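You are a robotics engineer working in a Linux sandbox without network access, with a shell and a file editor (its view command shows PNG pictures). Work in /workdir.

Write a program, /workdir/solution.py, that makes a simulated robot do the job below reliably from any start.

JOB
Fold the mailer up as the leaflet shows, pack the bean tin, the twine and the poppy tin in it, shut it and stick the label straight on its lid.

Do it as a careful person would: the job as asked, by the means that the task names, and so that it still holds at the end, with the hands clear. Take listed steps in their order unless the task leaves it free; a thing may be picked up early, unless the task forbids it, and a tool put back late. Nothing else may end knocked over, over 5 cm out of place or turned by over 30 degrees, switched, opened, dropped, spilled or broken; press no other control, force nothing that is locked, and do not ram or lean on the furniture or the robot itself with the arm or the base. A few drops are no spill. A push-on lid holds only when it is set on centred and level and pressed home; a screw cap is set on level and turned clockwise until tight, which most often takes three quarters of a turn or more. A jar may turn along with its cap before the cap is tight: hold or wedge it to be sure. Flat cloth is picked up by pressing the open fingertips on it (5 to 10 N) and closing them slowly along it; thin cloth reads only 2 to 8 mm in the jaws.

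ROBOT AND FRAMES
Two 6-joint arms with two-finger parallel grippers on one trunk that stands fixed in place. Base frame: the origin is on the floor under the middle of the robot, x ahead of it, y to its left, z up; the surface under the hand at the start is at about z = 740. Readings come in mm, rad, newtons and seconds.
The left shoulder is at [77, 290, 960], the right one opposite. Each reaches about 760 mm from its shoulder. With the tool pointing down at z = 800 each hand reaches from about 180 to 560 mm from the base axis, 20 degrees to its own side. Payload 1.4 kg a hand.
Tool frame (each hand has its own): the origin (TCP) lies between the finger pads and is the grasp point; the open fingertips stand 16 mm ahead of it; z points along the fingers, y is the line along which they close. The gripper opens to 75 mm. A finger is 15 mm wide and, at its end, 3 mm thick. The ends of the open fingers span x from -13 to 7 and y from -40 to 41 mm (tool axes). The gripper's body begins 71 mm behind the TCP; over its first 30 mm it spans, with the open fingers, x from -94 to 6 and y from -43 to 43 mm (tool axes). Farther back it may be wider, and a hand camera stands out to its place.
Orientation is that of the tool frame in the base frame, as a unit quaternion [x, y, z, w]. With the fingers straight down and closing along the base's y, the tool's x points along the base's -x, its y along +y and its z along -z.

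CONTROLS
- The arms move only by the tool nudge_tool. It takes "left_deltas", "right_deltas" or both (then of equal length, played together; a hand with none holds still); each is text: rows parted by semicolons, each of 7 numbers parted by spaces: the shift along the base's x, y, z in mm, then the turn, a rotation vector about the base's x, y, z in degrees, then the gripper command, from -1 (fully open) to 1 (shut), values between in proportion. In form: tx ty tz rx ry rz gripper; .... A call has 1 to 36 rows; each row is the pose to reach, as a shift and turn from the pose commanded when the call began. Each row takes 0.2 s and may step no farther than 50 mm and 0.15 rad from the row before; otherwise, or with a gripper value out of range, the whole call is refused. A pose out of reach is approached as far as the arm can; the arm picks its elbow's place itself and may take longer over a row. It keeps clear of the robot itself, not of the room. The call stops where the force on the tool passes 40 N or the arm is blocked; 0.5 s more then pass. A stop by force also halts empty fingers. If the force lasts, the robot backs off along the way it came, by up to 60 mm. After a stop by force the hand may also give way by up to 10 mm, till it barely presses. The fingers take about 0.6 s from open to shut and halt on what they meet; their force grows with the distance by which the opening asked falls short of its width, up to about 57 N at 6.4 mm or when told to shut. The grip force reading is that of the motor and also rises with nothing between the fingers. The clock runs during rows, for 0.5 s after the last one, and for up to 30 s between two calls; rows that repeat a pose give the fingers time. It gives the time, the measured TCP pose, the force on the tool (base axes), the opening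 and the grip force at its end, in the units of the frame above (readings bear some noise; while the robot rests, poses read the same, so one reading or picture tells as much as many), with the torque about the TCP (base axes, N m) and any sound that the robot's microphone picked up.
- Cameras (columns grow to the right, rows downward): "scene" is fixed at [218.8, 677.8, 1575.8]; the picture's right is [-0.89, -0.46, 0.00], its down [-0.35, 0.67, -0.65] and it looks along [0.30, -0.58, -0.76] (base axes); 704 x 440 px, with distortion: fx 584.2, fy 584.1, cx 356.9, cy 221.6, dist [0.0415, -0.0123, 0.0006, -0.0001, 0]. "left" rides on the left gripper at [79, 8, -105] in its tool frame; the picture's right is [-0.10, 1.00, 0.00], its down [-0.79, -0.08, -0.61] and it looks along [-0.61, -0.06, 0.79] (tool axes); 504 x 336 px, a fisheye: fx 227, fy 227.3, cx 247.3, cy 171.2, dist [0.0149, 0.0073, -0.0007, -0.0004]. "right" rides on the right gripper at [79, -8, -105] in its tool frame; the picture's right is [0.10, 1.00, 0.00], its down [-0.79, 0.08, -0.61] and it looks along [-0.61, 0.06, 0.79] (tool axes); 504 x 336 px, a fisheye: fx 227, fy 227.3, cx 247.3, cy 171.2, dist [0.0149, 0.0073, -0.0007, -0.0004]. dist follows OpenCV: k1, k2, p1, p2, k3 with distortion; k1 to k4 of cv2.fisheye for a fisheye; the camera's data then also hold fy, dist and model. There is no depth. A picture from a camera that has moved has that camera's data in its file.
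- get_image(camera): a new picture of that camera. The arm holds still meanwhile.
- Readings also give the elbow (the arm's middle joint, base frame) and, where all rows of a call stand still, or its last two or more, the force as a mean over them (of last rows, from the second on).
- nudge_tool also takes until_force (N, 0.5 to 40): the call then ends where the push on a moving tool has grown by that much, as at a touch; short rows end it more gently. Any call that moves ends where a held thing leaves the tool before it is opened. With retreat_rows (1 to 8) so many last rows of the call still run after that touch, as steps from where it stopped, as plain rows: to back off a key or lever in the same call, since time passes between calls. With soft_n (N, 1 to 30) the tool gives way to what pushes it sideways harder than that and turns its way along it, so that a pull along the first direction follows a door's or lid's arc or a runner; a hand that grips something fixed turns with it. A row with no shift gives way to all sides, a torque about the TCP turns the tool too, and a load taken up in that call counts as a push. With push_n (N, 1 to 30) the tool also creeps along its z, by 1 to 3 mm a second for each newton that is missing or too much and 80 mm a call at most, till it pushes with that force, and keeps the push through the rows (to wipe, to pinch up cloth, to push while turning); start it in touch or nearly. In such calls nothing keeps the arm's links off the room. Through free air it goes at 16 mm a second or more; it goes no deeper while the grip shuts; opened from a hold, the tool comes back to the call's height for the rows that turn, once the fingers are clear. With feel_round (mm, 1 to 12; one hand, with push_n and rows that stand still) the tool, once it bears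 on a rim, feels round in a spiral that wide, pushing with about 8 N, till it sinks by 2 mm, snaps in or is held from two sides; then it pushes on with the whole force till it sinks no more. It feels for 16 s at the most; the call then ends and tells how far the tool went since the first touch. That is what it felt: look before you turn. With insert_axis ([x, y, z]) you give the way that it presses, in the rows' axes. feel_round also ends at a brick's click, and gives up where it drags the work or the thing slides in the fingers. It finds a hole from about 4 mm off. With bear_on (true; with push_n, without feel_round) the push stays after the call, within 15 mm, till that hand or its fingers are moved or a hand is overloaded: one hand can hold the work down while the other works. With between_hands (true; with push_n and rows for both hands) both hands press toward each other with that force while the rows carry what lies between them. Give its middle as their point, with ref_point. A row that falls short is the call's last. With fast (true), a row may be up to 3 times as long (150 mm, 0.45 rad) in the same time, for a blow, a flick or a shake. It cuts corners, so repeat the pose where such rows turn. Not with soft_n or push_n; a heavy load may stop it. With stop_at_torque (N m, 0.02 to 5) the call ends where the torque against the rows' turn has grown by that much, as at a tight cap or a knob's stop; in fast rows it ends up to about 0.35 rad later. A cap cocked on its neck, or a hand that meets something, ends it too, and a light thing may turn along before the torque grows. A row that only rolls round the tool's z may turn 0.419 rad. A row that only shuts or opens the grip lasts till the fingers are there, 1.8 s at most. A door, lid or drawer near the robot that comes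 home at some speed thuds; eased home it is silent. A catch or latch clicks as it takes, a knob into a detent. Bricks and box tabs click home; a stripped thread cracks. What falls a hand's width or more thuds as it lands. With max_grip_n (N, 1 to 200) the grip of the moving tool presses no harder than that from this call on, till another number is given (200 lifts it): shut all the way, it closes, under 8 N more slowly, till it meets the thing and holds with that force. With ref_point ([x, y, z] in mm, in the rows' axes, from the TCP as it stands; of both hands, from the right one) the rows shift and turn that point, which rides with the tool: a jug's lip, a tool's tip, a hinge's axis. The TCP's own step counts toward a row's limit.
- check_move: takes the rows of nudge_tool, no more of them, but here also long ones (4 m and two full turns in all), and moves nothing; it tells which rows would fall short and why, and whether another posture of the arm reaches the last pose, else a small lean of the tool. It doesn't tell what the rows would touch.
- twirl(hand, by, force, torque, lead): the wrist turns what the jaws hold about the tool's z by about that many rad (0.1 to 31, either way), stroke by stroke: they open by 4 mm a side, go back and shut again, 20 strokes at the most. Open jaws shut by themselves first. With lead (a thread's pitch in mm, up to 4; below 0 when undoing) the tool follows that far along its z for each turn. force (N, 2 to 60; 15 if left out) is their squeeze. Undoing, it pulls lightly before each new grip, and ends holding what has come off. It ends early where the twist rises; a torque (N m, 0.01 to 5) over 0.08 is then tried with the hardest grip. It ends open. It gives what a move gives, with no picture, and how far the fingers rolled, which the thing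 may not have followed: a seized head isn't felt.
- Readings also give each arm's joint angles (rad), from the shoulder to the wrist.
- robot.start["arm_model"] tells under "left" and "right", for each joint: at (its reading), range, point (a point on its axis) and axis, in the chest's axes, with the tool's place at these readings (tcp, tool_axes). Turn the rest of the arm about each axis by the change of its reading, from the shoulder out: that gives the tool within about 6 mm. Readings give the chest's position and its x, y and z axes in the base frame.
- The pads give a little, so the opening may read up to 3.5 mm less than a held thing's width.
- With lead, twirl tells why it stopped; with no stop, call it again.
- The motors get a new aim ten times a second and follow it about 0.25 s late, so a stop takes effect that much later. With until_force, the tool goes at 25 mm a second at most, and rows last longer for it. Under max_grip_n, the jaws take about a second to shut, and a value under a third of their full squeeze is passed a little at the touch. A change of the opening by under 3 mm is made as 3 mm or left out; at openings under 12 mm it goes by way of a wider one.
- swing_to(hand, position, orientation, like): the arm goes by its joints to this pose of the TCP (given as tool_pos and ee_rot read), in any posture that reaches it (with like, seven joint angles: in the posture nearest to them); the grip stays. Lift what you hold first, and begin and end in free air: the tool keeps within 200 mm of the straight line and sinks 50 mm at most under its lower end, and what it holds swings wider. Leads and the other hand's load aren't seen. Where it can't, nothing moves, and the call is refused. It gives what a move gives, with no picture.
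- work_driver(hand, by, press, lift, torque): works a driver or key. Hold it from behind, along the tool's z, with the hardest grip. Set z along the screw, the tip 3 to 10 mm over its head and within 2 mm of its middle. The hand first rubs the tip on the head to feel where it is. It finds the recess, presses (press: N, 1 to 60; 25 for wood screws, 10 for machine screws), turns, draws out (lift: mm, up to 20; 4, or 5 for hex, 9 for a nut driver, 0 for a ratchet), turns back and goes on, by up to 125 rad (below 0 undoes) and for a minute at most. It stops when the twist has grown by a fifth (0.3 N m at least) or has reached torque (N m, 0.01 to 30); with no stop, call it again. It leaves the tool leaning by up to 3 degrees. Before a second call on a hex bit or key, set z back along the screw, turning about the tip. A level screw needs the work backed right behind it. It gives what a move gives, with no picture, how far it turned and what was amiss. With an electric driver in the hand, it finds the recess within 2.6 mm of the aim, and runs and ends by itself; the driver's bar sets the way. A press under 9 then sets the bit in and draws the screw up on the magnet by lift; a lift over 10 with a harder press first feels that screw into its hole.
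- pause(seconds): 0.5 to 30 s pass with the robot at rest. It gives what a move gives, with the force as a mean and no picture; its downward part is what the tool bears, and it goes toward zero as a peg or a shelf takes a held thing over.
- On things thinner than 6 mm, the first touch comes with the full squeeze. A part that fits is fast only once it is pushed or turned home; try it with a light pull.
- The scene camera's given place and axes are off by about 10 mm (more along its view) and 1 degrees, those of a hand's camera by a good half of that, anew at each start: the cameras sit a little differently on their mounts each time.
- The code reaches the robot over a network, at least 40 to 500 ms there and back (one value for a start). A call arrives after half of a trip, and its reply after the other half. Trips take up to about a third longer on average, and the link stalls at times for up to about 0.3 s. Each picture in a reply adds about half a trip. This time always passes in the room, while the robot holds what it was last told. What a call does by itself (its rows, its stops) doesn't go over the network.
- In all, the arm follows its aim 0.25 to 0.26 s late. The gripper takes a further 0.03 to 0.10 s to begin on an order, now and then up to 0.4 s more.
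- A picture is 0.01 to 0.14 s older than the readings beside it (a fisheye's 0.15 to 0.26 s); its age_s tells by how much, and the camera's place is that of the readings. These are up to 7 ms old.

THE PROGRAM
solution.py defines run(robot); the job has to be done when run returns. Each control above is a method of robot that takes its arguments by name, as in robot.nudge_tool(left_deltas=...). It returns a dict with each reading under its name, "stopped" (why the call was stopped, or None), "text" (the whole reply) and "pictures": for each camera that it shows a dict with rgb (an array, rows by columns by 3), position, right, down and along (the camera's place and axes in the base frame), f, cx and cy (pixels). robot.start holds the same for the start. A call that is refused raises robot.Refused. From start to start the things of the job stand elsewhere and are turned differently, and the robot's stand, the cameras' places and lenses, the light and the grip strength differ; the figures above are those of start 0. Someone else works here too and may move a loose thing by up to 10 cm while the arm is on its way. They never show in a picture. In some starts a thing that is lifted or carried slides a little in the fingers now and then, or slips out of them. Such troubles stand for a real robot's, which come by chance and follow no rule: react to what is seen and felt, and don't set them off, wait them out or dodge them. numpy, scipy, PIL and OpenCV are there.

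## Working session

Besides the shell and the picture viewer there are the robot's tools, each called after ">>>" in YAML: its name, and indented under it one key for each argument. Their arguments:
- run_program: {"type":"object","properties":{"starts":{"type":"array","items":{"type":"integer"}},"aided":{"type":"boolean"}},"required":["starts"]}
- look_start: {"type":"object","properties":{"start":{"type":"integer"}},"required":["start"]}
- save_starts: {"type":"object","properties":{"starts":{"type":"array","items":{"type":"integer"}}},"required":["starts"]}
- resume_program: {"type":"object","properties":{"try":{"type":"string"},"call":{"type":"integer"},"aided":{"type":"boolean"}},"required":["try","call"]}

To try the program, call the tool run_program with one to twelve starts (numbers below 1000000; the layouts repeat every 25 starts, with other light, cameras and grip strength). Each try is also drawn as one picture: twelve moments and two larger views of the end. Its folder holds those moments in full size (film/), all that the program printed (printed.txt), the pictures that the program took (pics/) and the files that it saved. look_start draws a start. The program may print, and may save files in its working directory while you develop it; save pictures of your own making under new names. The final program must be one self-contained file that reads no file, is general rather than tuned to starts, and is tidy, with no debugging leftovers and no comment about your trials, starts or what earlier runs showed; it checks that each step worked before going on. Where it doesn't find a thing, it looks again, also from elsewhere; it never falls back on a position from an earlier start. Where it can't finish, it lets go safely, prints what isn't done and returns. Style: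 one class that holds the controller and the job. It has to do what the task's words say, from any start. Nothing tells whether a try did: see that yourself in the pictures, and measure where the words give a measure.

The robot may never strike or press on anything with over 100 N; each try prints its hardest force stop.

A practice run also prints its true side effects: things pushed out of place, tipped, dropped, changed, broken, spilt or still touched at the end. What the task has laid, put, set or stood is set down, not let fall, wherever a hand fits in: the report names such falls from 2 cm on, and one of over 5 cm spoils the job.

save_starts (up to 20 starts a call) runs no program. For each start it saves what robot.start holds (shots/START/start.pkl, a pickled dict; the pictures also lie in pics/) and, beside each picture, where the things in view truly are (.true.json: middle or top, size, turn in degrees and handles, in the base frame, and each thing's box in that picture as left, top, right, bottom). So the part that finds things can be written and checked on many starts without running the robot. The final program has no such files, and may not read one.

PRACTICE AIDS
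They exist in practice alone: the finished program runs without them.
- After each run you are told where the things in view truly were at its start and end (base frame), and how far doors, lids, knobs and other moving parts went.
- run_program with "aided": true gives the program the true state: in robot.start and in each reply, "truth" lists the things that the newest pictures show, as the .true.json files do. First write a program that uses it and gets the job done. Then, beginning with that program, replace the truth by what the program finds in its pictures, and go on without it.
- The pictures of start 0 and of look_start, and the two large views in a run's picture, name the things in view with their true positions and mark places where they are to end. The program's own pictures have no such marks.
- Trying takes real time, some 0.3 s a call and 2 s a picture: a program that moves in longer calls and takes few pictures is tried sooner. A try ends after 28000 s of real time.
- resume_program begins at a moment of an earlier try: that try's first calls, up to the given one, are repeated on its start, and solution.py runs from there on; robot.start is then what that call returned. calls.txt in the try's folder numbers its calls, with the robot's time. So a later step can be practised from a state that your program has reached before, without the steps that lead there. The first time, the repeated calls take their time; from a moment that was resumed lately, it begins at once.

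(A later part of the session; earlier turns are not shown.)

```bash
cd /workdir/src && cat p6_fold.py
```

```text
    # ------------------------------------------------------------ making room

    def prepare(self):
        """Calibrate, find everything, clear the goods away and bring the blank before the robot."""
        self.survey_table(self.calibrate({'right': 11, 'left': 10}))
        self.spread_arms()
        for name in (*GOODS, 'label'):
            self.find(name)
        self.work_x = min(392, self.table.near + 112) if self.table.near > 235 else min(375, self.table.far - 328)
        self.hold_x = np.clip(self.table.near + 64, 388, 396)
        ear_y = self.lane(EAR_ROOM, self.hold_x, 0)
        self.work_y = self.lane(FLAT_ROOM, self.work_x, max(-56, ear_y))
        swept = [np.add(HAND_ROOM, [x, self.work_y]) for x in (self.work_x, 400)]
        swept.append(np.add(oblong(-70, 70, -STRIP_END - 15, 0), [self.hold_x, ear_y]))
        yaw = wrapped(self.angle('yaw'))
        for x, y, turn in np.linspace([*self.state[:2], yaw], [self.work_x, self.work_y, 0], 16):
            swept += [(outline[:, :2] - [x, y]) * (1 + abs(yaw) / 1000) + [x, y]
                      for outline in panel_outlines(flat_state(x, y, turn))]
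        self.park('left')
        self.clear_away(swept)
        self.rise('right', 150)
        self.look('right', LOW_VIEW)
        self.bring(self.work_x, self.work_y)
        self.calibrate({'right': 12, 'left': 13})
        self.fly('left', *HIGH_VIEW)

    def lane(self, room, x, y):
        """How far to the right of this place the mailer has to be for the left hand to clear the label feeder."""
        feeder = drawn([self.footprint('label')])
        return next((lane for lane in np.arange(y, -220, -4) if not (drawn([np.add(room, [x, lane])]) & feeder).any()),
                    -220)

    def plan_drag(self, x, y):
        """Start and end of a fingertip that draws the mailer toward a place, clear of all else; and the new state."""
        flat, table = self.angle('back') < 8, self.table
        spots = [complex(along, across) for along in (-40, 0, 40) for across in range(-220, 221, 22)
                 if abs(across) < 165 or self.angle('right inner') < 8]
        spots += [complex(along, across) for along in (100, 170, 230) for across in (-60, 0, 60)]
        slides = np.outer(np.geomspace(10, 200, 10), np.exp(1j * np.radians(range(0, 360, 15))))
        spots, slides = (part.ravel() for part in np.meshgrid([spot for spot in spots if flat or spot.real < -20],
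                                                              slides))
        origin, yaw = complex(*self.state[:2]), np.radians(wrapped(self.angle('yaw')))
        middles, yaws = dragged(origin + DRAG_MIDDLE * np.exp(1j * yaw), yaw, spots, slides)
        tips = origin + spots * np.exp(1j * yaw) + [0 * slides, slides * (1 + 5 / np.abs(slides))]

        room = distances([self.footprint(name)
                          for name in self.things] + [oblong(table.far + 12, 999, -620, 660)] * int(flat))
        rims = middles[..., None] + (blank_rim() - DRAG_MIDDLE) * np.exp(1j * yaws[..., None])
        crowding = np.maximum(0, 12 - on_map(room, rims).min(-1)).max(0)
        overhang = np.maximum(0, np.maximum(table.near + 95 - middles.real, table.right + 140 - middles.imag)).max(0)
        stretch = np.maximum(0, np.abs(tips - complex(*shoulder('right')[:2])) - 500).max(0)
        barred = ((tips.real < max(280, table.near + 25)) | (tips.imag < table.right + 25)
                  | (on_map(distances([self.footprint('label')]), tips) < 90)).any(0) | (stretch > 140)
        miss = np.hypot(np.abs(middles[-1] - complex(x + DRAG_MIDDLE, y)), (250 + 150 * abs(yaw)) * yaws[-1])
        best = np.argmin(miss + 2 * crowding + 3 * overhang + 0.2 * stretch + 1e4 * barred)

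        state, place = self.state.copy(), middles[-1, best] - DRAG_MIDDLE * np.exp(1j * yaws[-1, best])
        state[[0, 1, 5]] = place.real, place.imag, self.angle('yaw') + np.degrees(yaws[-1, best] - yaw)
        return *(np.array([tip.real, tip.imag, TABLE + CARD / 2 + 3]) for tip in tips[:, best]), state

    def near(self, x, y, slack):
        """Whether the mailer lies at this place, square to the robot, within (mm, mm, degrees)."""
        return bool(np.all(np.abs([self.angle('x') - x, self.angle('y') - y, wrapped(self.angle('yaw'))]) < slack))

    def bring(self, x, y):
        """Slide the unfolded mailer to a place."""
        def drag(attempt):
            if not attempt:
                self.park('left')
            start, end, state = self.plan_drag(x, y)
            spin = state[5] - self.state[5]
            turn = yawed(-spin / 2) @ reaching('right', [start + 60 * UP, end + 60 * UP])[1]
            self.travel('right', start + 90 * UP, turn, 0)
            self.glide('right', dict(tip=start + 9 * UP, pace=20), dict(tip=start, pace=4))
            self.slide('right', end, yawed(spin) @ turn, 11)
            self.rise('right', 100)
            self.state = state
            self.look('right', LOW_VIEW, {'base': (0, 28)} if self.angle('back') > 8 else None)

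        self.until('the mailer cannot be brought into place', lambda: self.near(x, y, (9, 16, 3.5)), drag, 20)

    def carry(self, hand, x, y, yaw, press):
        """Move the mailer along with the hand that is on it."""
        tip, turn = self.arms[hand].goal
        spin = np.clip(wrapped(yaw - self.angle('yaw')), -40, 40)
        goal = np.r_[x, y, self.angle('z')] + yawed(spin) @ (tip - self.state[:3])
        way = unit(goal - tip)
        self.glide(hand, dict(load=(0.35 * way - UP) * press, rows=2),
                   dict(tip=goal + 3 * way, turn=yawed(spin) @ turn, pace=12),
                   dict(tip=goal, load=-press * UP, rows=2))
        self.expect(dict(x=x, y=y, yaw=self.angle('yaw') + spin))

    # ------------------------------------------------------------ breaking the creases

    def prise(self, hand, edge, inward, lean, top, length, gaps, spare):
        """Turn a flat panel up with one finger outside its free edge and the other pressing on its crease.

        The grip holds with an opening within `gaps`, which puts the inner finger on the panel, close to the crease.
        """
        inward, edge, upright = np.r_[inward, 0.], np.r_[edge, 0.], leaning(lean)
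        axis, half = np.cross(UP, inward), FULL_GAP / 2

        def load(angle, arm, force, moment=0):
            push = -force * unit(UP - 0.3 * about(axis, angle) @ upright[:, 2])
            return dict(push=push, twist=np.cross(about(axis, angle) @ inward * arm / 1000, push) + axis * moment)

        def turned(foot, arm, angle, **more):
            """The hand tilted about a point on its closing line, `arm` inward of its middle."""
            return step(foot - about(axis, angle) @ inward * arm, about(axis, angle) @ upright, **more)

        def tilt():
            closing = self.site(hand)[1].T @ self.pose(hand)[1][:, 1]
            return -np.degrees(np.arcsin(closing[2] * np.sign(closing @ inward)))

        def closing_line(arm):
            return self.where(hand) + about(axis, tilt()) @ inward * arm

        def grip(span):
            """Stand on the outer finger, tilt till the inner one bears too, and close till the edge is caught."""
            arm, slope = -self.opening(hand) / 2, -4.5
            foot = closing_line(arm)
            self.anchor(hand, turned=True)
            self.move(hand, turned(foot, arm, -6, **load(0, -30, 14), rows=4),
                      turned(foot, -span / 2, slope, **load(0, -15, 20), gap=span, rows=4))
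            for aim, bearing, closing in PRISE_STEPS:
                slope += np.clip(aim - tilt(), 0.2, 1.5)
                self.move(hand, turned(foot, -(span + closing) / 2, slope, **load(0, bearing, 20), rows=2),
                          step(gap=span - closing), max_grip_n=14)
                if self.reading[hand + '_grip_force'] > 9:
                    return

        overhangs = self.waypoint(hand, edge)['tip'][0] < self.table.near - 4
        foot, arm = (edge + inward * 70, half) if overhangs else (edge - inward * spare, -half)
        self.fly(hand, turned(foot, arm, -9)['at'] + 70 * UP, about(axis, -9) @ upright, FULL_GAP)
        self.move(hand, turned(foot + 22 * UP, arm, -9), turned(foot + 12 * UP, arm, -9, pace=4))
        foot -= 0.8 * (closing_line(arm) - foot) * [1, 1, 0]
        self.move(hand, turned(foot - 3 * UP, arm, -9, pace=3))
        if overhangs:
            self.anchor(hand, turned=True)
            self.move(hand, step(**load(0, half, 18), rows=2), step(gap=52, rows=2), max_grip_n=14)
        else:
            grip(FULL_GAP)
            if not gaps[0] <= self.opening(hand) <= gaps[1]:
                grip(min(FULL_GAP, gaps[1] + 1))
        start, gap = tilt(), self.opening(hand)
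        self.anchor(hand, turned=True)
        arm = max(gap, length) - gap / 2
        foot = closing_line(arm)
        self.move(hand, turned(foot, arm, start, **load(start, 0.7 * arm, 17), gap=max(0, gap - 15), rows=3),
                  *(turned(foot, arm, angle, **load(angle, arm, 17 - angle / 20, 0.15), rows=2 if angle == 3 else 1)
                    for angle in (3, *np.linspace(8, top, int(top / 5.5)))), wait(2), max_grip_n=12)
        self.move(hand, step(gap=FULL_GAP), max_grip_n=200)
        self.move(hand, step(push=NO_PUSH, rows=2), turned(foot + 22 * UP, arm, top - 8),
                  turned(foot + 110 * UP, arm, 0, pace=25))

    def break_crease(self, hands, crease, *grip):
        """The arms err differently, so where both reach, they take turns after every third miss."""
        def act(attempt):
            hand = hands[attempt // 3 % len(hands)]
            if not self.near(self.work_x, self.work_y, (22, 26, 7)):
                self.bring(self.work_x, self.work_y)
            self.fly(OTHER[hand], *HIGH_VIEW)
            self.prise(hand, *grip, (5, 8, 3)[attempt % 3])
            self.look(hand, LOW_VIEW, {crease: (-4, 40), **({'base': (0, 28)} if crease == 'back' else {})})

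        self.until(f'the {crease} crease is not broken', lambda: self.angle(crease) > 9, act, 14)

    def break_creases(self):
        """Lift the edges off the table a little, so that a finger can get under them."""
        self.look('right', LOW_VIEW)
        self.break_crease(['right'], 'front', (-134.3, 70), (1, 0), (0, 10, -90), 45, 73, (69.5, 76))
        for hand in ('right', 'left'):
            self.break_crease([hand], hand + ' inner', (0, STRIP_END), (0, -1), (14, 0, 0), 50, 70.5, (67, 76))
        self.break_crease(['right', 'left'], 'back', (131.4, 123), (-1, 0), (0, -5, -90), 62, 70, (64.5, 68))
        self.bring(np.clip(self.angle('x'), 372, 390), self.work_y)
        self.fly('left', *HIGH_VIEW)

    # ------------------------------------------------------------ front and back walls

    def behind_back_wall(self, angle, radius, off, lean, push=1., slide=0., y=62):
        """The step that puts the fingertips behind the back wall or the lid, this far from the bottom crease."""
        turn, shift = panel('back', back=angle)
        return step(turn @ [WALL_X + radius, y, -off] + shift, lean, push=turn @ [-slide, 0, push], pace=20)

    def reach_behind_lid(self, hand):
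        """Bring the fingertips behind the tuck flap; gives the angle at which they stand."""
        if self.angle('back') < 50:
            self.fly(hand, (200, 250, 150), (25, 45, 0), 0)
            self.move(hand, step((262, 135, 62), (30, 62, 0), pace=25), step((270, 110, 42), (30, 65, 0)),
                      step((274, 62, 38)))
            return 0
        self.fly(hand, (30, 230, 220), (15, 45, 0), 0)
        self.move(hand, self.behind_back_wall(50, 215, 25, (20, 55, 10), 0, y=150),
                  self.behind_back_wall(50, 215, 25, (20, 66, 10), 0))
        return 50

    def fold_back_wall(self, attempt):
        """Card springs back by half, so the wall is pressed nearly flat on the base."""
        hand, behind = 'right', self.behind_back_wall
        start = self.reach_behind_lid(hand)
        self.move(hand, *dwelling(2, (behind(angle, 215, off, lean)
                                      for angle, off, lean in BACK_SWEEP if angle > start)))
        self.move(hand, *dwelling(3, (behind(*values) for values in BACK_PRESS)))
        self.move(hand, behind(*BACK_PRESS[-1][:4], BACK_PRESS[-1][4] + 2 * attempt), wait(8 + 5 * attempt))
        self.move(hand, *(behind(*values) for values in BACK_RELEASE), step((120, 170, 260), (15, 45, 0), pace=25))
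        self.expect({'back': 86, 'base': 0, 'left back_ear': -20, 'right back_ear': -20})
        self.look(hand, HIGH_VIEW, {'back': (0, 100), 'lid': (-10, 30)})

    def fold_front_wall(self, attempt):
        """Hook the wall with one finger and fold it well past upright."""
        hand, y, lean = 'right', 15, (np.interp(self.angle('x'), [345, 360], [4, 12]), 28, -82)

        def hooked(angle, share=1.):
            gap = np.interp(angle, [30, 75], [FULL_GAP, 42])
            at = (on_panel('front', [-134.3, y, 0], front=angle) + [4, 0, -17] if angle < 80
                  else on_panel('front', [-119, y, -1.5], front=angle))
            push = (panel('front', front=angle)[0][:, 2] * np.interp(angle, [100, 140], [2.2, 3.2 + attempt])
                    + [np.interp(angle, [40, 80], [1.5, 0]), 0, 0])
            return step(at, (np.interp(angle, [75, 115], [lean[0], 22]), *lean[1:]), gap=gap, finger=-gap / 2,
                        push=share * push)

        start = self.angle('front') if self.angle('front') > 40 else 0
        self.fly(hand, (-90, 150, 200), (10, 20, -70), FULL_GAP)
        if start:
            self.fly(hand, (-135, y, 110), lean, finger=-37.5)
            self.move(hand, step((-135, y, 45), finger=-37.5))
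        else:
            self.fly(hand, (-145, y, 70), lean, finger=-37.5)
            self.move(hand, step((-145, y, 15), finger=-37.5), step((-145, y, 5), finger=-37.5, pace=4), wait(2),
                      step((-128, y, 5), finger=-37.5, push=(2.5, 0, 0), rows=4), wait(2))
        self.move(hand, *dwelling(3, (hooked(angle) for angle in (30, 45, 60, 75, 95, 115, 130) if angle > start - 15)),
                  wait(10))
        self.move(hand, *(hooked(angle, 0) for angle in (115, 100, 85)), step((-112, y, 55), lean, gap=60, finger=-30),
                  step((-115, y, 110), finger=-30, pace=20))
        self.fly(hand, (-90, 150, 200), (10, 20, -70))
        self.expect({'front': 66})
        self.look(hand, HIGH_VIEW, {'front': (0, 100)})

    def raise_front_wall(self):
        """The other hand holds the base in line with the push; anywhere else the mailer would turn about it."""
        self.hold_down('left', (32, 20), (-18, 24, -90), 14, 0, 85)
        self.expect({'base': 0})
        self.look('right', HIGH_VIEW, {'back': (0, 40)})
        self.until('the front wall does not stand', lambda: self.angle('front') > 54, self.fold_front_wall)
        self.rise('left', 150)

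    def raise_back_wall(self):
        """The other hand holds the end of the side strip, where the lid passes clear of it."""
        self.fly('left', (-30, 215, 150), (10, 15, 0), 52)
        self.hold_down('left', (-6, 198), (8, 12, 0), 18, 52, 100)
        self.expect({'left inner': 0})
        self.look('right', HIGH_VIEW, {'back': (0, 40)})
        self.until('the back wall does not stand', lambda: self.angle('back') > 81, self.fold_back_wall)
        self.rise('left', 100)
        self.expect({'left inner': 13})
        self.fly('left', *HIGH_VIEW)

    def hold_front_wall(self, hand, y, room):
        """Hold the mailer by its front wall, and that wall upright, where the other arm reaches all round."""
        x, y = self.hold_x, self.lane(room, self.hold_x, y) if hand == 'right' else y

        def carry(_):
            self.carry(hand, x, y, 0, 3)
            self.bear_down(hand, 12)
            self.look(OTHER[hand])

        if self.holder == hand:
            return
        self.release_front_wall()
        self.holder, top = hand, on_panel('front', [-128, 55, 0], front=self.angle('front'))[0]
        self.fly(hand, (-70, 190, 170), (0, 15, -80), 50)
        self.fly(hand, (top, 55, 115), (1.5, 20, -90))
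        self.move(hand, step((top, 55, 52), pace=12), step((-WALL_X - 1, 55, 48), pace=5, gap=0), wait(4),
                  max_grip_n=40)
        self.anchor(hand)
        self.bear_down(hand, 12)
        self.expect({'front': 90})
        self.look(OTHER[hand], HIGH_VIEW, {'front': (50, 100)})
        self.until('the mailer cannot be slid into place', lambda: self.near(x, y - 6, (12, 17, 4)), carry)

    def release_front_wall(self, unsure=None):
        hand, self.holder = self.holder, None
        if hand:
            self.move(hand, step(push=NO_PUSH, rows=2), step(gap=55, rows=4), max_grip_n=200)
            self.rise(hand, 125)
            self.look(hand, HIGH_VIEW, {'front': (50, 100), **(unsure or {})})

    # ------------------------------------------------------------ ears

    def fold_ear(self, hand, wall, attempt):
        """Pass well behind an ear and sweep it round, low down, till it nearly lies on its wall."""
        ear, sign, stand = wall + '_ear', 1 if wall == 'back' else -1, self.angle(wall)
        now = self.angle(f'{hand} {ear}')
        first = now if now > 10 else min(-8, now)
        path = [(first, *EAR_SWEEP[wall][0][1:]), *(one for one in EAR_SWEEP[wall] if one[0] > first)]

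        def against(angle, off, lean, push=1.8 + 1.2 * attempt):
            give = np.interp(angle, [90, 150], [0, 10]) if wall == 'back' and push else 0
            turn, shift = panel(ear, **{wall: max(stand - give, min(stand, 62)), ear: angle})
            radius = WALL_X + np.interp(angle, [30, 120], [16, 26])
            return step(turn @ [sign * radius, 132, -off] + shift, lean, push=turn[:, 2] * push)

        start = against(min(first, 0), path[0][1] + (20 if wall == 'back' else 12), None)['at']
        behind = start + [(wall == 'back') * (16 + 5 * attempt), 0, 0]
        self.fly(hand, (-30, 220, 170), (10, 20, 0), 0)
        self.fly(hand, behind + [0, 70, 50], path[0][2])
        self.move(hand, step(behind + [0, 45, 5], pace=15), step(behind), wait(2), step(start))
        self.move(hand, *dwelling(3, (against(*values) for values in path)), wait(8))
        jammed = np.linalg.norm((self.pose(hand)[0] - self.arms[hand].goal[0])[:2]) > 14
        out = against(75, 16, None)['at']
        self.move(hand, *(against(*values, 0) for values in EAR_SWEEP[wall][-2:2:-1]), step(out),
                  step(out - 80 * leaning(EAR_SWEEP[wall][3][2])[:, 2], pace=20),
                  step((-30, 200, 170), (10, 20, EAR_SWEEP[wall][3][2][2]), pace=30))
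        self.expect({f'{hand} {ear}': 88})
        for stance in (EAR_VIEW, HIGH_VIEW) if wall == 'back' else (HIGH_VIEW,):
            self.look(hand, stance, {f'{hand} {ear}': (-50, 110), wall: (55, 100)})
        if jammed:
            self.expect({f'{hand} {ear}': min(50, self.angle(f'{hand} {ear}'))})

    def fold_ears(self):
        def act(attempt):
            if attempt:
                self.release_front_wall()
            self.hold_front_wall(OTHER[hand], self.work_y, EAR_ROOM)
            self.fold_ear(hand, wall, attempt)

        for hand in ('left', 'right'):
            for wall in ('front', 'back'):
                self.until(f'the {hand} {wall} ear is not in', lambda: self.angle(f'{hand} {wall}_ear') > 55, act)

    def square_back_wall(self, hand):
        """Nudge the back wall upright; a side wall only rolls over ears that stand square."""
        def nudge(attempt):
            behind = self.behind_back_wall
            self.reach_behind_lid(hand)
            self.move(hand, *(behind(angle, 215, off, lean) for angle, off, lean in BACK_SWEEP[2:4]),
                      behind(87 + 4 * attempt, 215, 14.5, (9, 56, 5), 1 + attempt / 2), wait(3))
            self.move(hand, behind(80, 215, 16, (10, 62, 10), 0), behind(65, 215, 20, (15, 65, 15), 0),
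                      behind(65, 239, 20, (15, 50, 10), 0, y=150))
            self.look(hand, HIGH_VIEW, {'back': (60, 100), 'lid': (-10, 30)})

        for attempt, enough in enumerate((84, 82, 80)):
            if self.angle('back') < enough:
                nudge(attempt)

    # ------------------------------------------------------------ side walls

    def raise_strip(self, hand, hook):
        """Hook the strip by its end and swing it up, which sets the side wall's bottom crease."""
        def swung(angle, lean=None, push=0.):
            return step(on_panel('outer', [ROLL_X, STRIP_END - hook, 0], outer=angle), lean, pace=10 if push else 20,
                        push=panel('outer', outer=angle)[0][:, 2] * push - [0, bool(push) and angle < 30, 0])

        self.fly(hand, (-30, 220, 170), (10, 20, 0), 0)
        self.fly(hand, (ROLL_X, 262, 60), (5, 35, 0))
        self.move(hand, step((ROLL_X, 260, 15)), step((ROLL_X, 258, 3), pace=4),
                  step((ROLL_X, 256 - hook, 3), push=(0, -2, 0), rows=4))
        self.move(hand, *(swung(angle, (5 + angle / 9, 35 - angle / 9, 0), 0.8)
                          for angle in (8, 20, 35, 50, 65, 80, 95, 110)), wait(3))
        self.move(hand, *(swung(angle) for angle in (90, 70, 50)), step((ROLL_X, 230, 90), (10, 55, 0), pace=20))
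        self.expect({hand + ' outer': 44, hand + ' inner': 19})

    def roll_strip(self, hand, slack):
        """Iron the strip over the ears with the pad of the upper finger, top crease first.

        If it snags and pushes the holding hand away by more than `slack`, back off and give False.
        """
        def ironing(outer, top, inner, radius, lean, gap, push, drag=0.5, off=2):
            turn, shift = panel('inner', outer=outer, top=top, inner=inner)
            return step(turn @ [ROLL_X, INNER_Y + radius, -off] + shift, (np.interp(lean, [25, 55], [20, 12]), lean, 0),
                        gap=gap, finger=-gap / 2, push=push * (turn[:, 2] + drag * turn[:, 1]))

        self.fly(hand, (ROLL_X, 230, 90), (10, 55, 0))
        self.move(hand, ironing(43, 1, 25, 15, 55, 10, 0, off=25))
        held = self.pose(self.holder)[0]
        for values in ROLL_PATH:
            if not self.move(hand, ironing(*values),
                             wait(2)) or np.linalg.norm(self.pose(self.holder)[0] - held) > slack:
                self.move(hand, step(self.where(hand) - 110 * leaning(self.arms[hand].lean)[:, 2], push=NO_PUSH))
                return False
        return True

    def seat_strip(self, hand):
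        """Squeeze the rolled wall and rock it; True once the tabs have clicked into the base.

        Tilting the hand out lifts the inner side, so that its tabs pass over the base; tilting it in drives them down.
        """
        self.clicks = 0
        for _ in range(6):
            self.move(hand, step((ROLL_X, 95.5, 32), (20, 3, 0), push=(0, 0, -2), rows=3), step(gap=0, rows=3),
                      max_grip_n=14)
            width = self.opening(hand)
            if width < 2 or self.where(hand)[2] > 52:
                self.move(hand, step(self.where(hand), push=NO_PUSH, gap=30, rows=4), max_grip_n=200)
                break
            if width > 12:
                self.move(hand, step((ROLL_X, 96, 34), (20, 13, 0), push=NO_PUSH, rows=6), wait(2), max_grip_n=35)
            for lean in (4, -2, -6, -10):
                if width < 20 and self.clicks < 2 and (lean > 0 or self.opening(hand) < 14):
                    self.move(hand, step((ROLL_X, 95.5, 31), (20, lean, 0), push=(0, 0, -8), rows=4), wait(2),
                              max_grip_n=30)
            self.move(hand, step(push=NO_PUSH, rows=2), step(gap=30, rows=3), max_grip_n=200)
            if self.clicks:
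                break
        self.move(hand, step((ROLL_X - 10, 95.5, 120), (20, 3, 0), pace=20))
        return self.clicks > 0

    def press_ridge(self, hand):
        """Draw a bent strip upright by its ridge and press that down on the ears, which sets the top crease."""
        def on_ridge(outer, top, inward, down, off=1.5):
            return step(on_panel('top', [ROLL_X, INNER_Y, 0], outer=outer, top=top) + [0, 1, off], RIDGE_LEAN,
                        push=(0, -inward, -down), rows=2)

        start = self.angle(hand + ' outer')
        self.fly(hand, on_ridge(start, 38, 0, 0, 70)['at'], RIDGE_LEAN, 0)
        self.move(hand, on_ridge(start, 38, 0, 0, 14), on_ridge(start, 38, 1.5, 2), wait(2))
        self.move(hand, *dwelling(2, (on_ridge(outer, 42, 3, 3) for outer in (60, 70, 80, 90) if outer > start)))
        self.move(hand, on_ridge(90, 60, 4, 10), on_ridge(90, 88, 4, 20), wait(8))
        self.move(hand, on_ridge(90, 70, 2, 3), *(on_ridge(outer, 52, 0, 1) for outer in (78, 66, 55)),
                  on_ridge(55, 52, 0, 0, 70))

    def straddle_strip(self, hand):
        """Push a bent strip upright with one finger and close the other on its inner side."""
        def astride(outer, radius, lean, gap, push, off=1.5):
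            turn, shift = panel('outer', outer=outer)
            return step(turn @ [ROLL_X, WALL_Y + radius, -off] + shift, (15, lean, 0), gap=gap, finger=gap / 2,
                        push=push * turn[:, 2])

        self.fly(hand, (ROLL_X, 175, 75), (15, 55, 0), FULL_GAP, FULL_GAP / 2)
        self.move(hand, astride(50, 58, 55, FULL_GAP, 0, 22))
        self.move(hand, *dwelling(3, (astride(*values) for values in STRADDLE_PATH)))

    def roll_wall(self, hand):
        def bend():
            return self.angle(hand + ' top') + self.angle(hand + ' inner')

        def look():
            self.look(hand, HIGH_VIEW, {hand + ' outer': (0, 92), hand + ' inner': (0, 110), 'back': (60, 100)})

        def lift(attempt):
            if attempt == 2:        # an ear that sticks out unseen would hold the strip down
                for wall in ('front', 'back'):
                    self.expect({f'{hand} {wall}_ear': 0})
                    self.fold_ear(hand, wall, 1)
            self.raise_strip(hand, 16 + 4 * attempt)
            look()

        def act(attempt):
            self.until(f'the {hand} strip does not rise', lambda: self.angle(hand + ' outer') > 30, lift, 4)
            self.square_back_wall(hand)
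            self.fly(hand, (-30, 220, 170), (10, 20, 0), 0)
            if bend() < 60:
                if not self.roll_strip(hand, 5.5 + 3 * attempt):
                    return look()
            elif self.angle(hand + ' outer') > 75:
                self.fly(hand, (ROLL_X - 10, 95.5, 120), (20, 3, 0), 34)
            else:
                self.press_ridge(hand)
                self.straddle_strip(hand)
            if self.seat_strip(hand):
                self.locked = {**self.locked, **{f'{hand} {crease}': angle for crease, angle in ROLLED.items()}}
                self.locked.update(front=90, back=89.5)
                self.expect(self.locked)
            else:
                self.expect({hand + ' outer': 51, hand + ' top': 40, hand + ' inner': 70})
                look()
                if self.angle(hand + ' outer') > 75:
                    self.expect({f'{hand} {crease}': angle for crease, angle in ROLLED.items()})

        self.until(f'the {hand} wall is not rolled', lambda: hand + ' outer' in self.locked, act, 5)
        self.fly(hand, *HIGH_VIEW)

    def roll_right_wall(self):
        self.hold_front_wall('left', self.work_y, ROLL_ROOM)
        self.roll_wall('right')

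    def packing_lane(self):
        """How far to the left the mailer has to stand for the right hand to get at the goods past its lid."""
        wanted = min(40, max(self.things[name].place[1] for name in GOODS) + 250)
        return max(-35, self.lane(WING_ROOM, 390, wanted))

    def roll_left_wall(self):
        self.hold_front_wall('right', self.work_y, ROLL_ROOM)
        self.roll_wall('left')
        self.carry('right', 390, self.packing_lane(), 0, 3)
        self.release_front_wall()
```

```bash
cd /workdir/src && cat p4_see.py && cat p8_label.py p9_end.py
```

```text
    # ------------------------------------------------------------ seeing

    def arm_spheres(self, hand):
        """Balls (x, y, z, radius) that cover an arm."""
        place, turn, points, _ = chain(hand, self.read_joints(hand)[0])
        links = np.vstack([np.linspace(points[k], points[k + 1], 6) for k in (1, 2, 3)])
        half = self.opening(hand) / 2
        parts = np.array([(-44, 0, -140, 45), (-44, 0, -85, 62), (-20, 0, -35, 28 + half / 2), (0, half, 0, 16),
                          (0, -half, 0, 16), (85, 0, -113, 30), (35, 0, -116, 20)])
        return np.vstack([np.c_[links, np.full(len(links), 55)], np.c_[place + parts[:, :3] @ turn.T, parts[:, 3]]])

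    def camera_pose(self, sight, calibration):
        values = calibration[UNKNOWNS[sight.camera]]
        if sight.camera == 'scene':
            return sight.given[0] + values[:3], rotation(values[3:]) @ sight.given[1]
        return hand_camera(sight.camera, values, *true_pose(sight.camera, values, *sight.given))

    def see(self, camera):
        """A new picture with its colour layers and the camera's pose."""
        picture = self.robot.get_image(camera=camera)['pictures'][camera]
        view = Record(camera=camera, lens={key: picture[key] for key in ('model', 'dist', 'f', 'fy', 'cx', 'cy')})
        if camera == 'scene':
            left, _, right = np.linalg.svd(np.column_stack([picture[key] for key in ('right', 'down', 'along')]))
            view.given, view.doubt = (np.array(picture['position'], float), left @ right), (1, 0.001)
        else:
            view.given = self.read_joints(camera)
            view.doubt = (4, 0.012) if self.arms[camera].load.any() else (1, 0.003)
        if not any(sight.camera == camera for sight in self.sights):
            view.doubt = 15, 0.025 if camera == 'scene' else 0.07
        view.eye, view.axes = self.camera_pose(view, self.calibration)
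        if self.casts.get(camera) is None:
            self.casts[camera] = colour_cast(view, picture['rgb'])
        vars(view).update(colour_layers(picture['rgb'], 0 if self.casts[camera] is None else self.casts[camera]))
        view.usable = usable_part(view)
        view.arms = np.vstack([self.arm_spheres(hand) for hand in HANDS if hand != camera])
        return view

    def overlook(self, hand, ahead, outward, roll=0):
        """A picture of the table from high over a place on the hand's own side."""
        self.travel(hand, [ahead, outward * SIDE[hand], 960], yawed(roll * SIDE[hand]) @ leaning((3, 0, 0)), 0)
        return self.see(hand)

    def angle(self, crease):
        return self.state[SLOT[crease]]

    def expect(self, angles):
        for crease, angle in angles.items():
            self.state[SLOT[crease]] = angle

    def estimate(self, views, unsure):
        """Fit the mailer to pictures; `unsure` gives the range of the creases that may have changed much."""
        state = self.state.copy()
        spread = np.r_[12, 12, 0.7, 0.6, 0.6, 4, 0.3, np.full(len(PARTS) - 1, 4.)]
        spread[[SLOT[hand + ' top'] for hand in HANDS]] = 0.3
        for crease in unsure:
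            spread[SLOT[crease]] = 10
        for crease, angle in self.locked.items():
            state[SLOT[crease]], spread[SLOT[crease]] = angle, 0.2
        for reaches in ((12, 7), (7, 4, 3)):
            for crease, (low, high) in unsure.items():
                trials = np.tile(state, (int((high - low) / 4) + 2, 1))
                trials[1:, SLOT[crease]] = np.linspace(low, high, len(trials) - 1)
                if crease == 'base':
                    trials[:, SLOT['back']] = np.maximum(trials[:, SLOT['back']], trials[:, SLOT['base']])
                often_hidden = crease.endswith(('ear', 'wing'))
                state = best_state(views, trials,
                                   0.4 * often_hidden * np.abs(trials[:, SLOT[crease]] - self.angle(crease)))
            fit = fit_edges(views, state, spread, reaches)
            state = fit.state
        return fit

    def look(self, hand, stance=HIGH_VIEW, unsure=None):
        """Find the mailer's place and folds anew, if need be from elsewhere and all over the table."""
        unsure = {crease: span for crease, span in (unsure or {}).items() if crease not in self.locked}
        for where in (stance, FRONT_VIEW, HIGH_VIEW):
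            self.fly(hand, *where)
            views = [self.see(camera) for camera in (hand, OTHER[hand], 'scene')]
            fit, known = self.estimate(views, unsure), self.state
            for view in (views[0], views[2]):
                if fit.share < 0.55:
                    self.state = search_table(view, known, range(-60, 61, 5))
                    fit = max(fit, self.estimate(views, unsure), key=lambda one: one.found)
            self.state = known
            if fit.share >= 0.55 and fit.found > 40:
                self.state = fit.state
                return
        raise RuntimeError('the mailer cannot be made out')

    # ------------------------------------------------------------ calibration on the flat mailer

    def misfit(self, sight, calibration):
        """Weighted gap between where the model puts a camera and where its picture of the blank does."""
        x, y, yaw = calibration[sight.blank]
        eye, axes = self.camera_pose(sight, calibration)
        return sight.weight @ np.r_[eye - [x, y, 0] - yawed(yaw) @ sight.eye,
                                    rotvec(axes @ (yawed(yaw) @ sight.axes).T)]

    def measure_blank(self, view):
        """The camera's pose as the outline of the flat blank tells it."""
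        view.doubt = 20, 0.08
        fit = fit_edges([view], self.state, np.zeros(len(SLOT)), (20, 14, 9, 5, 3, 3))
        if fit.share < 0.7:
            seen = search_table(view, self.state, range(-12, 13, 3))
            turn = yawed(self.state[5] - seen[5])
            view.eye, view.axes = self.state[:3] + turn @ (view.eye - seen[:3]), turn @ view.axes
            fit = fit_edges([view], self.state, np.zeros(len(SLOT)), (20, 14, 9, 5, 3, 3))
        return fit

    def learn(self, view):
        """Add a picture of the flat blank to the calibration."""
        fit = self.measure_blank(view)
        if fit.share < 0.7 or fit.found < 60:
            return False
        view, back = corrected(view, fit.camera), yawed(-self.state[5])
        cover = fit.camera_cover + np.diag([0.4] * 3 + [0.0015] * 3) ** 2
        sight = Record(camera=view.camera, given=view.given, blank=len(self.guess) - np.array([3, 2, 1]),
                       eye=back @ (view.eye - [*self.state[:2], 0]), axes=back @ view.axes,
                       weight=np.linalg.cholesky(np.linalg.inv(cover)).T)
        sight.columns = np.r_[UNKNOWNS[view.camera], sight.blank]
        nudges = np.diag(self.guess_size)[sight.columns] / 100
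        sight.slopes = np.column_stack([self.misfit(sight, self.calibration + nudge)
                                        - self.misfit(sight, self.calibration - nudge)
                                        for nudge in nudges]) * 50
        self.sights.append(sight)
        self.adjust()
        return True

    def adjust(self):
        """Robust least squares over all sights for both arms, the scene camera and the blank's places.

        A sight that the others contradict is left out.
        """
        def solution():
            weighted = slopes * weights[:, None, None]
            cover = np.linalg.inv(np.eye(len(self.guess)) + np.tensordot(weighted, slopes, ((0, 1), (0, 1))))
            return cover @ ((self.guess - self.calibration) / self.guess_size - np.tensordot(misfits, weighted)), cover

        slopes, weights = np.zeros((len(self.sights), 6, len(self.guess))), np.ones(len(self.sights))
        for rows, sight in zip(slopes, self.sights):
            rows[:, sight.columns] = sight.slopes
        misfits = np.array([self.misfit(sight, self.calibration) for sight in self.sights])
        for _ in range(5):
            change, cover = solution()
            discord = [weight and rest @ np.linalg.solve(np.eye(6) - rows @ cover @ rows.T, rest)
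                       for weight, rows, rest in zip(weights, slopes, misfits + slopes @ change)]
            if max(discord) < 150:
                break
            weights[np.argmax(discord)] = 0
        self.calibration = self.calibration + change * self.guess_size
        misfits = np.array([self.misfit(sight, self.calibration) for sight in self.sights])
        sizes = np.sum(misfits ** 2, 1)
        weights /= max(1, np.median(sizes) / 5) + sizes / 60
        self.calibration = self.calibration + solution()[0] * self.guess_size
        self.state = flat_state(*self.calibration[-3:])

    def safe_pose(self, hand, joints):
        """Whether the hand is well off the table, the label feeder, the leaflet and the trunk."""
        place, turn = forward(hand, joints)
        x, y, z = (place + HAND_CORNERS @ turn.T).T
        return bool(np.all((z > np.where((y > 160) | (x < 205), 885, 800)) & (x < 610)))

    def viewpoint(self, hand):
        """Joint angles for a picture of the blank from a random side, safely reached."""
        centre, axes = self.site('left')
        for _ in range(3000):
            tip = centre + axes @ self.random.uniform((-60, -130, 65), (140, 130, 180))
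            turn = yawed(heading(tip - shoulder(hand))) @ leaning(self.random.uniform((-8, -42, -105), (40, 42, 105)))
            joints, margin = inverse(hand, tip - turn @ TIP, turn)
            eye, camera = hand_camera(hand, np.zeros(42), tip, turn)
            x, y, _ = axes.T @ (eye + camera[:, 2] * (TABLE - eye[2]) / min(camera[2, 2], -0.1) - centre)
            if margin > 0.08 and camera[2, 2] < -0.55 and eye[2] > 860 and -60 < x < 240 and abs(y) < 150 and all(
                    self.safe_pose(hand, part) for part in np.linspace(self.arms[hand].joints, joints, 12)[1:]):
                return joints
        raise RuntimeError('there is no room to look at the mailer')

    def learn_friction(self, hand):
        """How far each joint trails its command in either direction."""
        arm = self.arms[hand]
        arm.trails.append((arm.motion, inverse(hand, *arm.sent)[0] - self.read_joints(hand)[0]))
        motions, trails = np.moveaxis(arm.trails, 0, -1)
        low, high = (np.array([np.median([*trails[k][motions[k] * sign > 0.9],
                                          FRICTION_BIAS[k] + sign * FRICTION_LAG[k]])
                               for k in range(6)]) for sign in (-1, 1))
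        arm.bias, arm.lag = (high + low) / 2, (high - low) / 2

    def find_blank(self):
        """The flat mailer as the scene camera sees it with the arms out of the way, or else as a hand's camera does."""
        for camera in ('scene', 'scene', 'right', 'left'):
            self.spread_arms()
            view = self.see(camera) if camera == 'scene' else self.overlook(camera, 340, 30)
            state = search_table(view, flat_state(400, 0, 0), range(-180, 180, 5))
            fit = fit_edges([view], state, np.r_[20, 20, 0, 0, 0, 5, np.zeros(len(PARTS))], (12, 8, 5, 3, 3))
            if fit.share > 0.6 and fit.found > 80:
                self.state = fit.state
                return view
        raise RuntimeError('the flat mailer is not found')

    def calibrate(self, counts):
        """Picture the flat blank from many sides; begin again if it is moved meanwhile."""
        view = self.find_blank()
        for _ in range(3):
            before = list(self.sights), self.guess, self.guess_size, self.calibration
            place = self.state[[0, 1, 5]]
            self.guess, self.calibration = np.r_[self.guess, place], np.r_[self.calibration, place]
            self.guess_size = np.r_[self.guess_size, 50, 50, 5]
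            self.learn(view)
            learnt = [self.calibrate_hand(hand, count) for hand, count in counts.items()]
            assumed = self.state
            view = self.find_blank()
            if all(learnt) and np.all(np.abs(self.state - assumed)[[0, 1, 5]] < (4, 4, 1.2)):
                return view
            self.sights, self.guess, self.guess_size, self.calibration = before
            view = self.find_blank()
        raise RuntimeError('the arms cannot be calibrated')

    def calibrate_hand(self, hand, count):
        self.park(OTHER[hand])
        self.travel(hand, [350, 130 * SIDE[hand], 940], leaning((0, 0, 0)), FULL_GAP)
        good = 0
        for _ in range(2 * count):
            if good < count:
                self.sweep(hand, self.viewpoint(hand))
                self.learn_friction(hand)
                good += self.learn(self.see(hand))
        self.travel(hand, [350, 130 * SIDE[hand], 960], leaning((0, 0, 0)))
        self.travel(hand, [300, 300 * SIDE[hand], 985], leaning((0, 0, 0)))
        return good == count

    def survey_table(self, view):
        """How far the table is free behind the mailer in this view, and its near and right edges as seen from above."""
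        x, y = map_points()[:, 0, 0], map_points()[0, :, 1]
        lane = table_top(view)[x > 600][:, (y > -130) & (y < 60)]
        above = self.overlook('right', 400, 290, 90)
        wood = table_top(above) & (from_above(above, above.wood) > 0.5)
        columns, rows = wood[:, (y > -360) & (y < -210)].T, wood[(x > 340) & (x < 650)]
        self.table = Record(near=np.percentile(x[columns[columns.any(1)].argmax(1)], 25),
                            right=np.median(y[rows[rows.any(1)].argmax(1)]),
                            far=np.percentile(x[x > 600][lane.argmin(0)], 35) - MAP_CELL / 2)

    # ------------------------------------------------------------ the label

    def label_grip(self, corner, roll, pitch):
        """Fingertips and tool axes for pinching the left (1) or right (-1) corner of the label's free edge."""
        label = self.things['label']
        frame = yawed(label.yaw)
        tip = label.place + frame @ (CORNER * [1, corner, 1]) + (FEEDER_HEIGHT + 1) * UP
        return tip, frame @ pitched(pitch) @ leaning((0, 0, roll))

    def plan_label_grip(self):
        """The corner, roll and pitch that the left arm has most room for."""
        def merit(choice):
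            (corner, roll, pitch), frame = choice, yawed(self.things['label'].yaw)
            tip, turn = self.label_grip(*choice)
            places = [tip + frame @ offset - turn @ TIP
                      for offset in ((-26, 0, 50), (-24, 0, 3), (0, 0, 0), (22, -40 * corner, 110))]
            room = min(inverse('left', place, turn)[1] - (clear_of_trunk(place, turn)[0] - place)[0] / 50
                       for place in places)
            return min(room, 0.15) - (62 - pitch) / 200 + 0.01 * corner - roll / 3000

        return max(((corner, roll, pitch) for corner in (1, -1) for roll in (-90, 90)
                    for pitch in (62, 54, 46, 38, 30)), key=merit)

    def turn_mailer(self, corner, roll):
        """Push the shut mailer round, clockwise, till the left wrist can lay the label square on it."""
        def within_range():
            point = self.waypoint('left', label_arc(3, corner), pitched(62) @ leaning((0, 0, roll)))
            return reach_margin('left', point['tip'], point['turn']) > 0.1

        def push(attempt):
            start, share = np.array([-WALL_X - 6, 76, 22]), 0.4 if attempt else 1
            end = start + 125 * share * level(14)
            self.fly('left', start + [-25, 0, 120], (20, 8, -70), 0)
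            self.move('left', step(start + [-25, 0, 40], pace=20), step(start - [11, 0, 0]),
                      step(start, push=(2, 0, 0), pace=4),
                      step(end, pace=6), wait(3), step(end + [-28, 12, 8], push=NO_PUSH),
                      step(end + [-50, 22, 120], pace=20))
            self.state[:2] += 88 * share * level(self.angle('yaw') - 5)[:2]
            self.expect({'yaw': self.angle('yaw') - 28 * share})
            self.park('left')
            self.look('right')

        self.until('the shut mailer cannot be turned', within_range, push)

    def approach_label(self):
        """Stand over the label till the hand's camera confirms its place; gives the grip."""
        for _ in range(4):
            before, grip = self.things['label'], self.plan_label_grip()
            self.turn_mailer(*grip[:2])
            tip, turn = self.label_grip(*grip)
            self.travel('left', tip + yawed(before.yaw) @ [-10, 0, 110], turn, 30)
            seen = self.spot(self.see('left'), 'label')
            if seen and np.linalg.norm(seen.place - before.place) < 12 and abs(seen.yaw - before.yaw) < 6:
                return grip
            self.spread_arms()
            self.find('label')
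            if np.linalg.norm(self.things['label'].place - before.place) < 5:
                self.travel('left', tip + yawed(before.yaw) @ [-10, 0, 110], turn, 30)
                return grip
        raise RuntimeError('the label does not show clearly')

    def peel_label(self, corner, roll, pitch):
        """Pinch a corner and peel it up and inward."""
        hand, frame = 'left', yawed(self.things['label'].yaw)
        tip = self.label_grip(corner, roll, pitch)[0]
        self.glide(hand, dict(tip=tip + frame @ [-26, 0, 50], pace=15), dict(tip=tip + frame @ [-24, 0, 3], pace=8),
                   dict(rows=2))
        tip = tip - 0.5 * (self.pose(hand)[0] - self.arms[hand].goal[0])
        self.glide(hand, dict(tip=tip, pace=4), dict(rows=2), dict(gap=0, rows=6), max_grip_n=30)
        tip = self.pose(hand)[0]
        self.glide(hand, *dwelling(3, (dict(tip=tip + frame @ [ahead, -inward * corner, up], pace=5)
                                       for ahead, inward, up in PEEL)))

    def label_on_lid(self):
        """Place and yaw of the label in the mailer's frame, judged by its far edge; None if there is no label."""
        self.look('right', LABEL_VIEW)
        view, (origin, axes) = self.see('right'), self.site('left')
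        rows, columns = np.nonzero(colour_of(view, 'label')[0])
        x, y = axes[:2, :2].T @ (onto_level(view, sight_lines(view, np.c_[columns, rows]), TABLE + LID_HEIGHT + 5)
                                 - origin[:2]).T
        far = (x > 12) & (x < WALL_X + 2) & (np.abs(y) < 88)
        if far.sum() < 200:
            return None
        x, y = x[far], y[far]
        middle = np.percentile(y, [1, 99]).mean()
        places = np.linspace(-40, 40, 11)
        edge = np.array([x[np.abs(y - middle - place) < 4].max(initial=0) for place in places])
        slope, distance = theilslopes(edge, places)[:2]
        return Record(place=np.array([distance - LABEL_LENGTH / 2, middle + 30 * slope, 0]),
                      yaw=-np.degrees(np.arctan(slope)))

    def lay_label(self, corner, roll):
        """Touch the far edge down, square the label by sight and lower it; False if the fingers prove empty.

        The glue holds on to the lower finger, so the other hand pins the label while the fingers draw out.
        """
        def held(angle, back=0, **more):
            return step(shift + turn @ (label_arc(angle, corner) - [back, 0, 0]),
                        turn @ pitched(62) @ leaning((0, 0, roll)),
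                        pace=4, **more)

        shift, turn, lower = np.zeros(3), np.eye(3), 7 * np.sign(roll)
        self.move('left', step(held(45)['at'] + 30 * UP, held(45)['lean'], pace=35), wait(1))
        self.look('right')
        self.move('left', *dwelling(3, (held(angle) for angle in (45, 38, 30, 22, 15))))
        for _ in range(3):
            seen = self.label_on_lid()
            if seen is None:
                self.rise('left', 200)
                return False
            if abs(seen.yaw) < 1.5 and np.linalg.norm(seen.place) < 6:
                break
            back = yawed(-np.clip(seen.yaw, -12, 12))
            shift, turn = back @ (shift - seen.place), back @ turn
            self.move('left', held(15, rows=4), wait(3))
        self.move('left', held(8), wait(3), held(3), wait(3))
        self.fly('right', (28, -6, 135), (-10, 30, -90), 0)
        self.move('right', step((28, -6, 88)), step((28, -6, 76), pace=4))
        self.bear_down('right', 10)
        self.move('left', held(3, gap=14, finger=lower, rows=4), max_grip_n=200)
        self.move('left', *dwelling(3, (held(3, back, finger=lower) for back in (6, 12, 20, 30, 42))),
                  step(held(3, 42)['at'] + [0, 15, 60]))
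        self.move('right', step(push=NO_PUSH, rows=2), step((28, -6, 100)))
        return True

    def tap(self, places, force):
        self.move('right', *(one for x, y in places for one in (
            step((x, y, 88), (5, 15, -30), pace=15), step((x, y, 74)), step(push=(0, 0, -force), rows=2),
            step((x - 3, y, 88), push=NO_PUSH, rows=2))))

    def press_label(self):
        """Press the label on all over and the lid home once more, and check both."""
        def shut_by_touch(force):
            self.move('right', step((-42, 0, 95)), step((-42, 0, 74), pace=6))
            self.bear_down('right', force)
            height = self.where('right')[2]
            self.move('right', step((-45, 0, 95), push=NO_PUSH, rows=3))
            return height < LID_HEIGHT + 6

        self.park('left')
        self.look('right')
        self.fly('right', (30, 44, 125), (5, 15, -30), 0)
        for x in (30, 0, -30):
            self.tap([(x, y) for y in (44, 22, 0, -22, -44)], 5)
        home = any(shut_by_touch(force) for force in (12, 18, 24))
        self.rise('right', 160)
        seen = self.label_on_lid()
        self.look('right', HIGH_VIEW, {'lid': (50, 92)})
        if not home or self.angle('lid') < 76:
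            raise RuntimeError('the lid is not quite shut')
        if seen is None or abs(seen.yaw) > 5:
            raise RuntimeError('the label is not straight on the lid')

    def stick_label(self):
        def fetch():
            self.spread_arms()
            self.find('label')
            self.park('left')
            self.look('right')
            corner, roll, pitch = self.approach_label()
            self.peel_label(corner, roll, pitch)
            return self.lay_label(corner, roll)

        if not any(fetch() for _ in range(3)):
            raise RuntimeError('the label does not come off its backing')

    # ------------------------------------------------------------ the job

    def stages(self):
        return [('making room', self.prepare), ('breaking the creases', self.break_creases),
                ('the front wall', self.raise_front_wall), ('the back wall', self.raise_back_wall),
                ('the ears', self.fold_ears), ('the right wall', self.roll_right_wall),
                ('the left wall', self.roll_left_wall),
                ('packing', self.pack), ('the wings', self.fold_wings), ('shutting the lid', self.shut),
                ('laying the label', self.stick_label), ('pressing the label on', self.press_label)]

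    def withdraw(self):
        """Set down what is carried, open both hands and take them up."""
        self.holder = None
        for hand in HANDS:
            try:
                if hand == 'right' and self.carried and self.holding():
                    self.rise(hand, 130)
                    self.set_aside()
                self.glide(hand, dict(load=NO_PUSH, rows=2), dict(gap=max(self.opening(hand), 40), rows=4),
                           max_grip_n=200)
                self.rise(hand, 200)
            except (RuntimeError, self.robot.Refused) as trouble:
                print(f'The {hand} hand could not withdraw: {trouble}')
        self.carried = None

    def take_stock(self):
        """After a setback, see how the mailer stands now."""
        self.fly('left', *HIGH_VIEW)
        self.look('right', HIGH_VIEW, {'front': (0, 100), 'back': (0, 100)})

    def carry_out(self, name, stage):
        """Run a stage, and after a setback once more; False if it stays undone."""
        for attempt in range(2):
            try:
                if attempt and stage != self.prepare:
                    self.take_stock()
                stage()
                return True
            except (RuntimeError, ValueError, self.robot.Refused) as trouble:
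                print(f'Setback in {name}: {trouble}.')
                self.withdraw()
        return False

    def work(self):
        stages = self.stages()
        while stages and self.carry_out(*stages[0]):
            del stages[0]
        if stages:
            print(f'Not done: {", ".join(name for name, _ in stages)}.')


def run(robot):
    MailerJob(robot).work()
```

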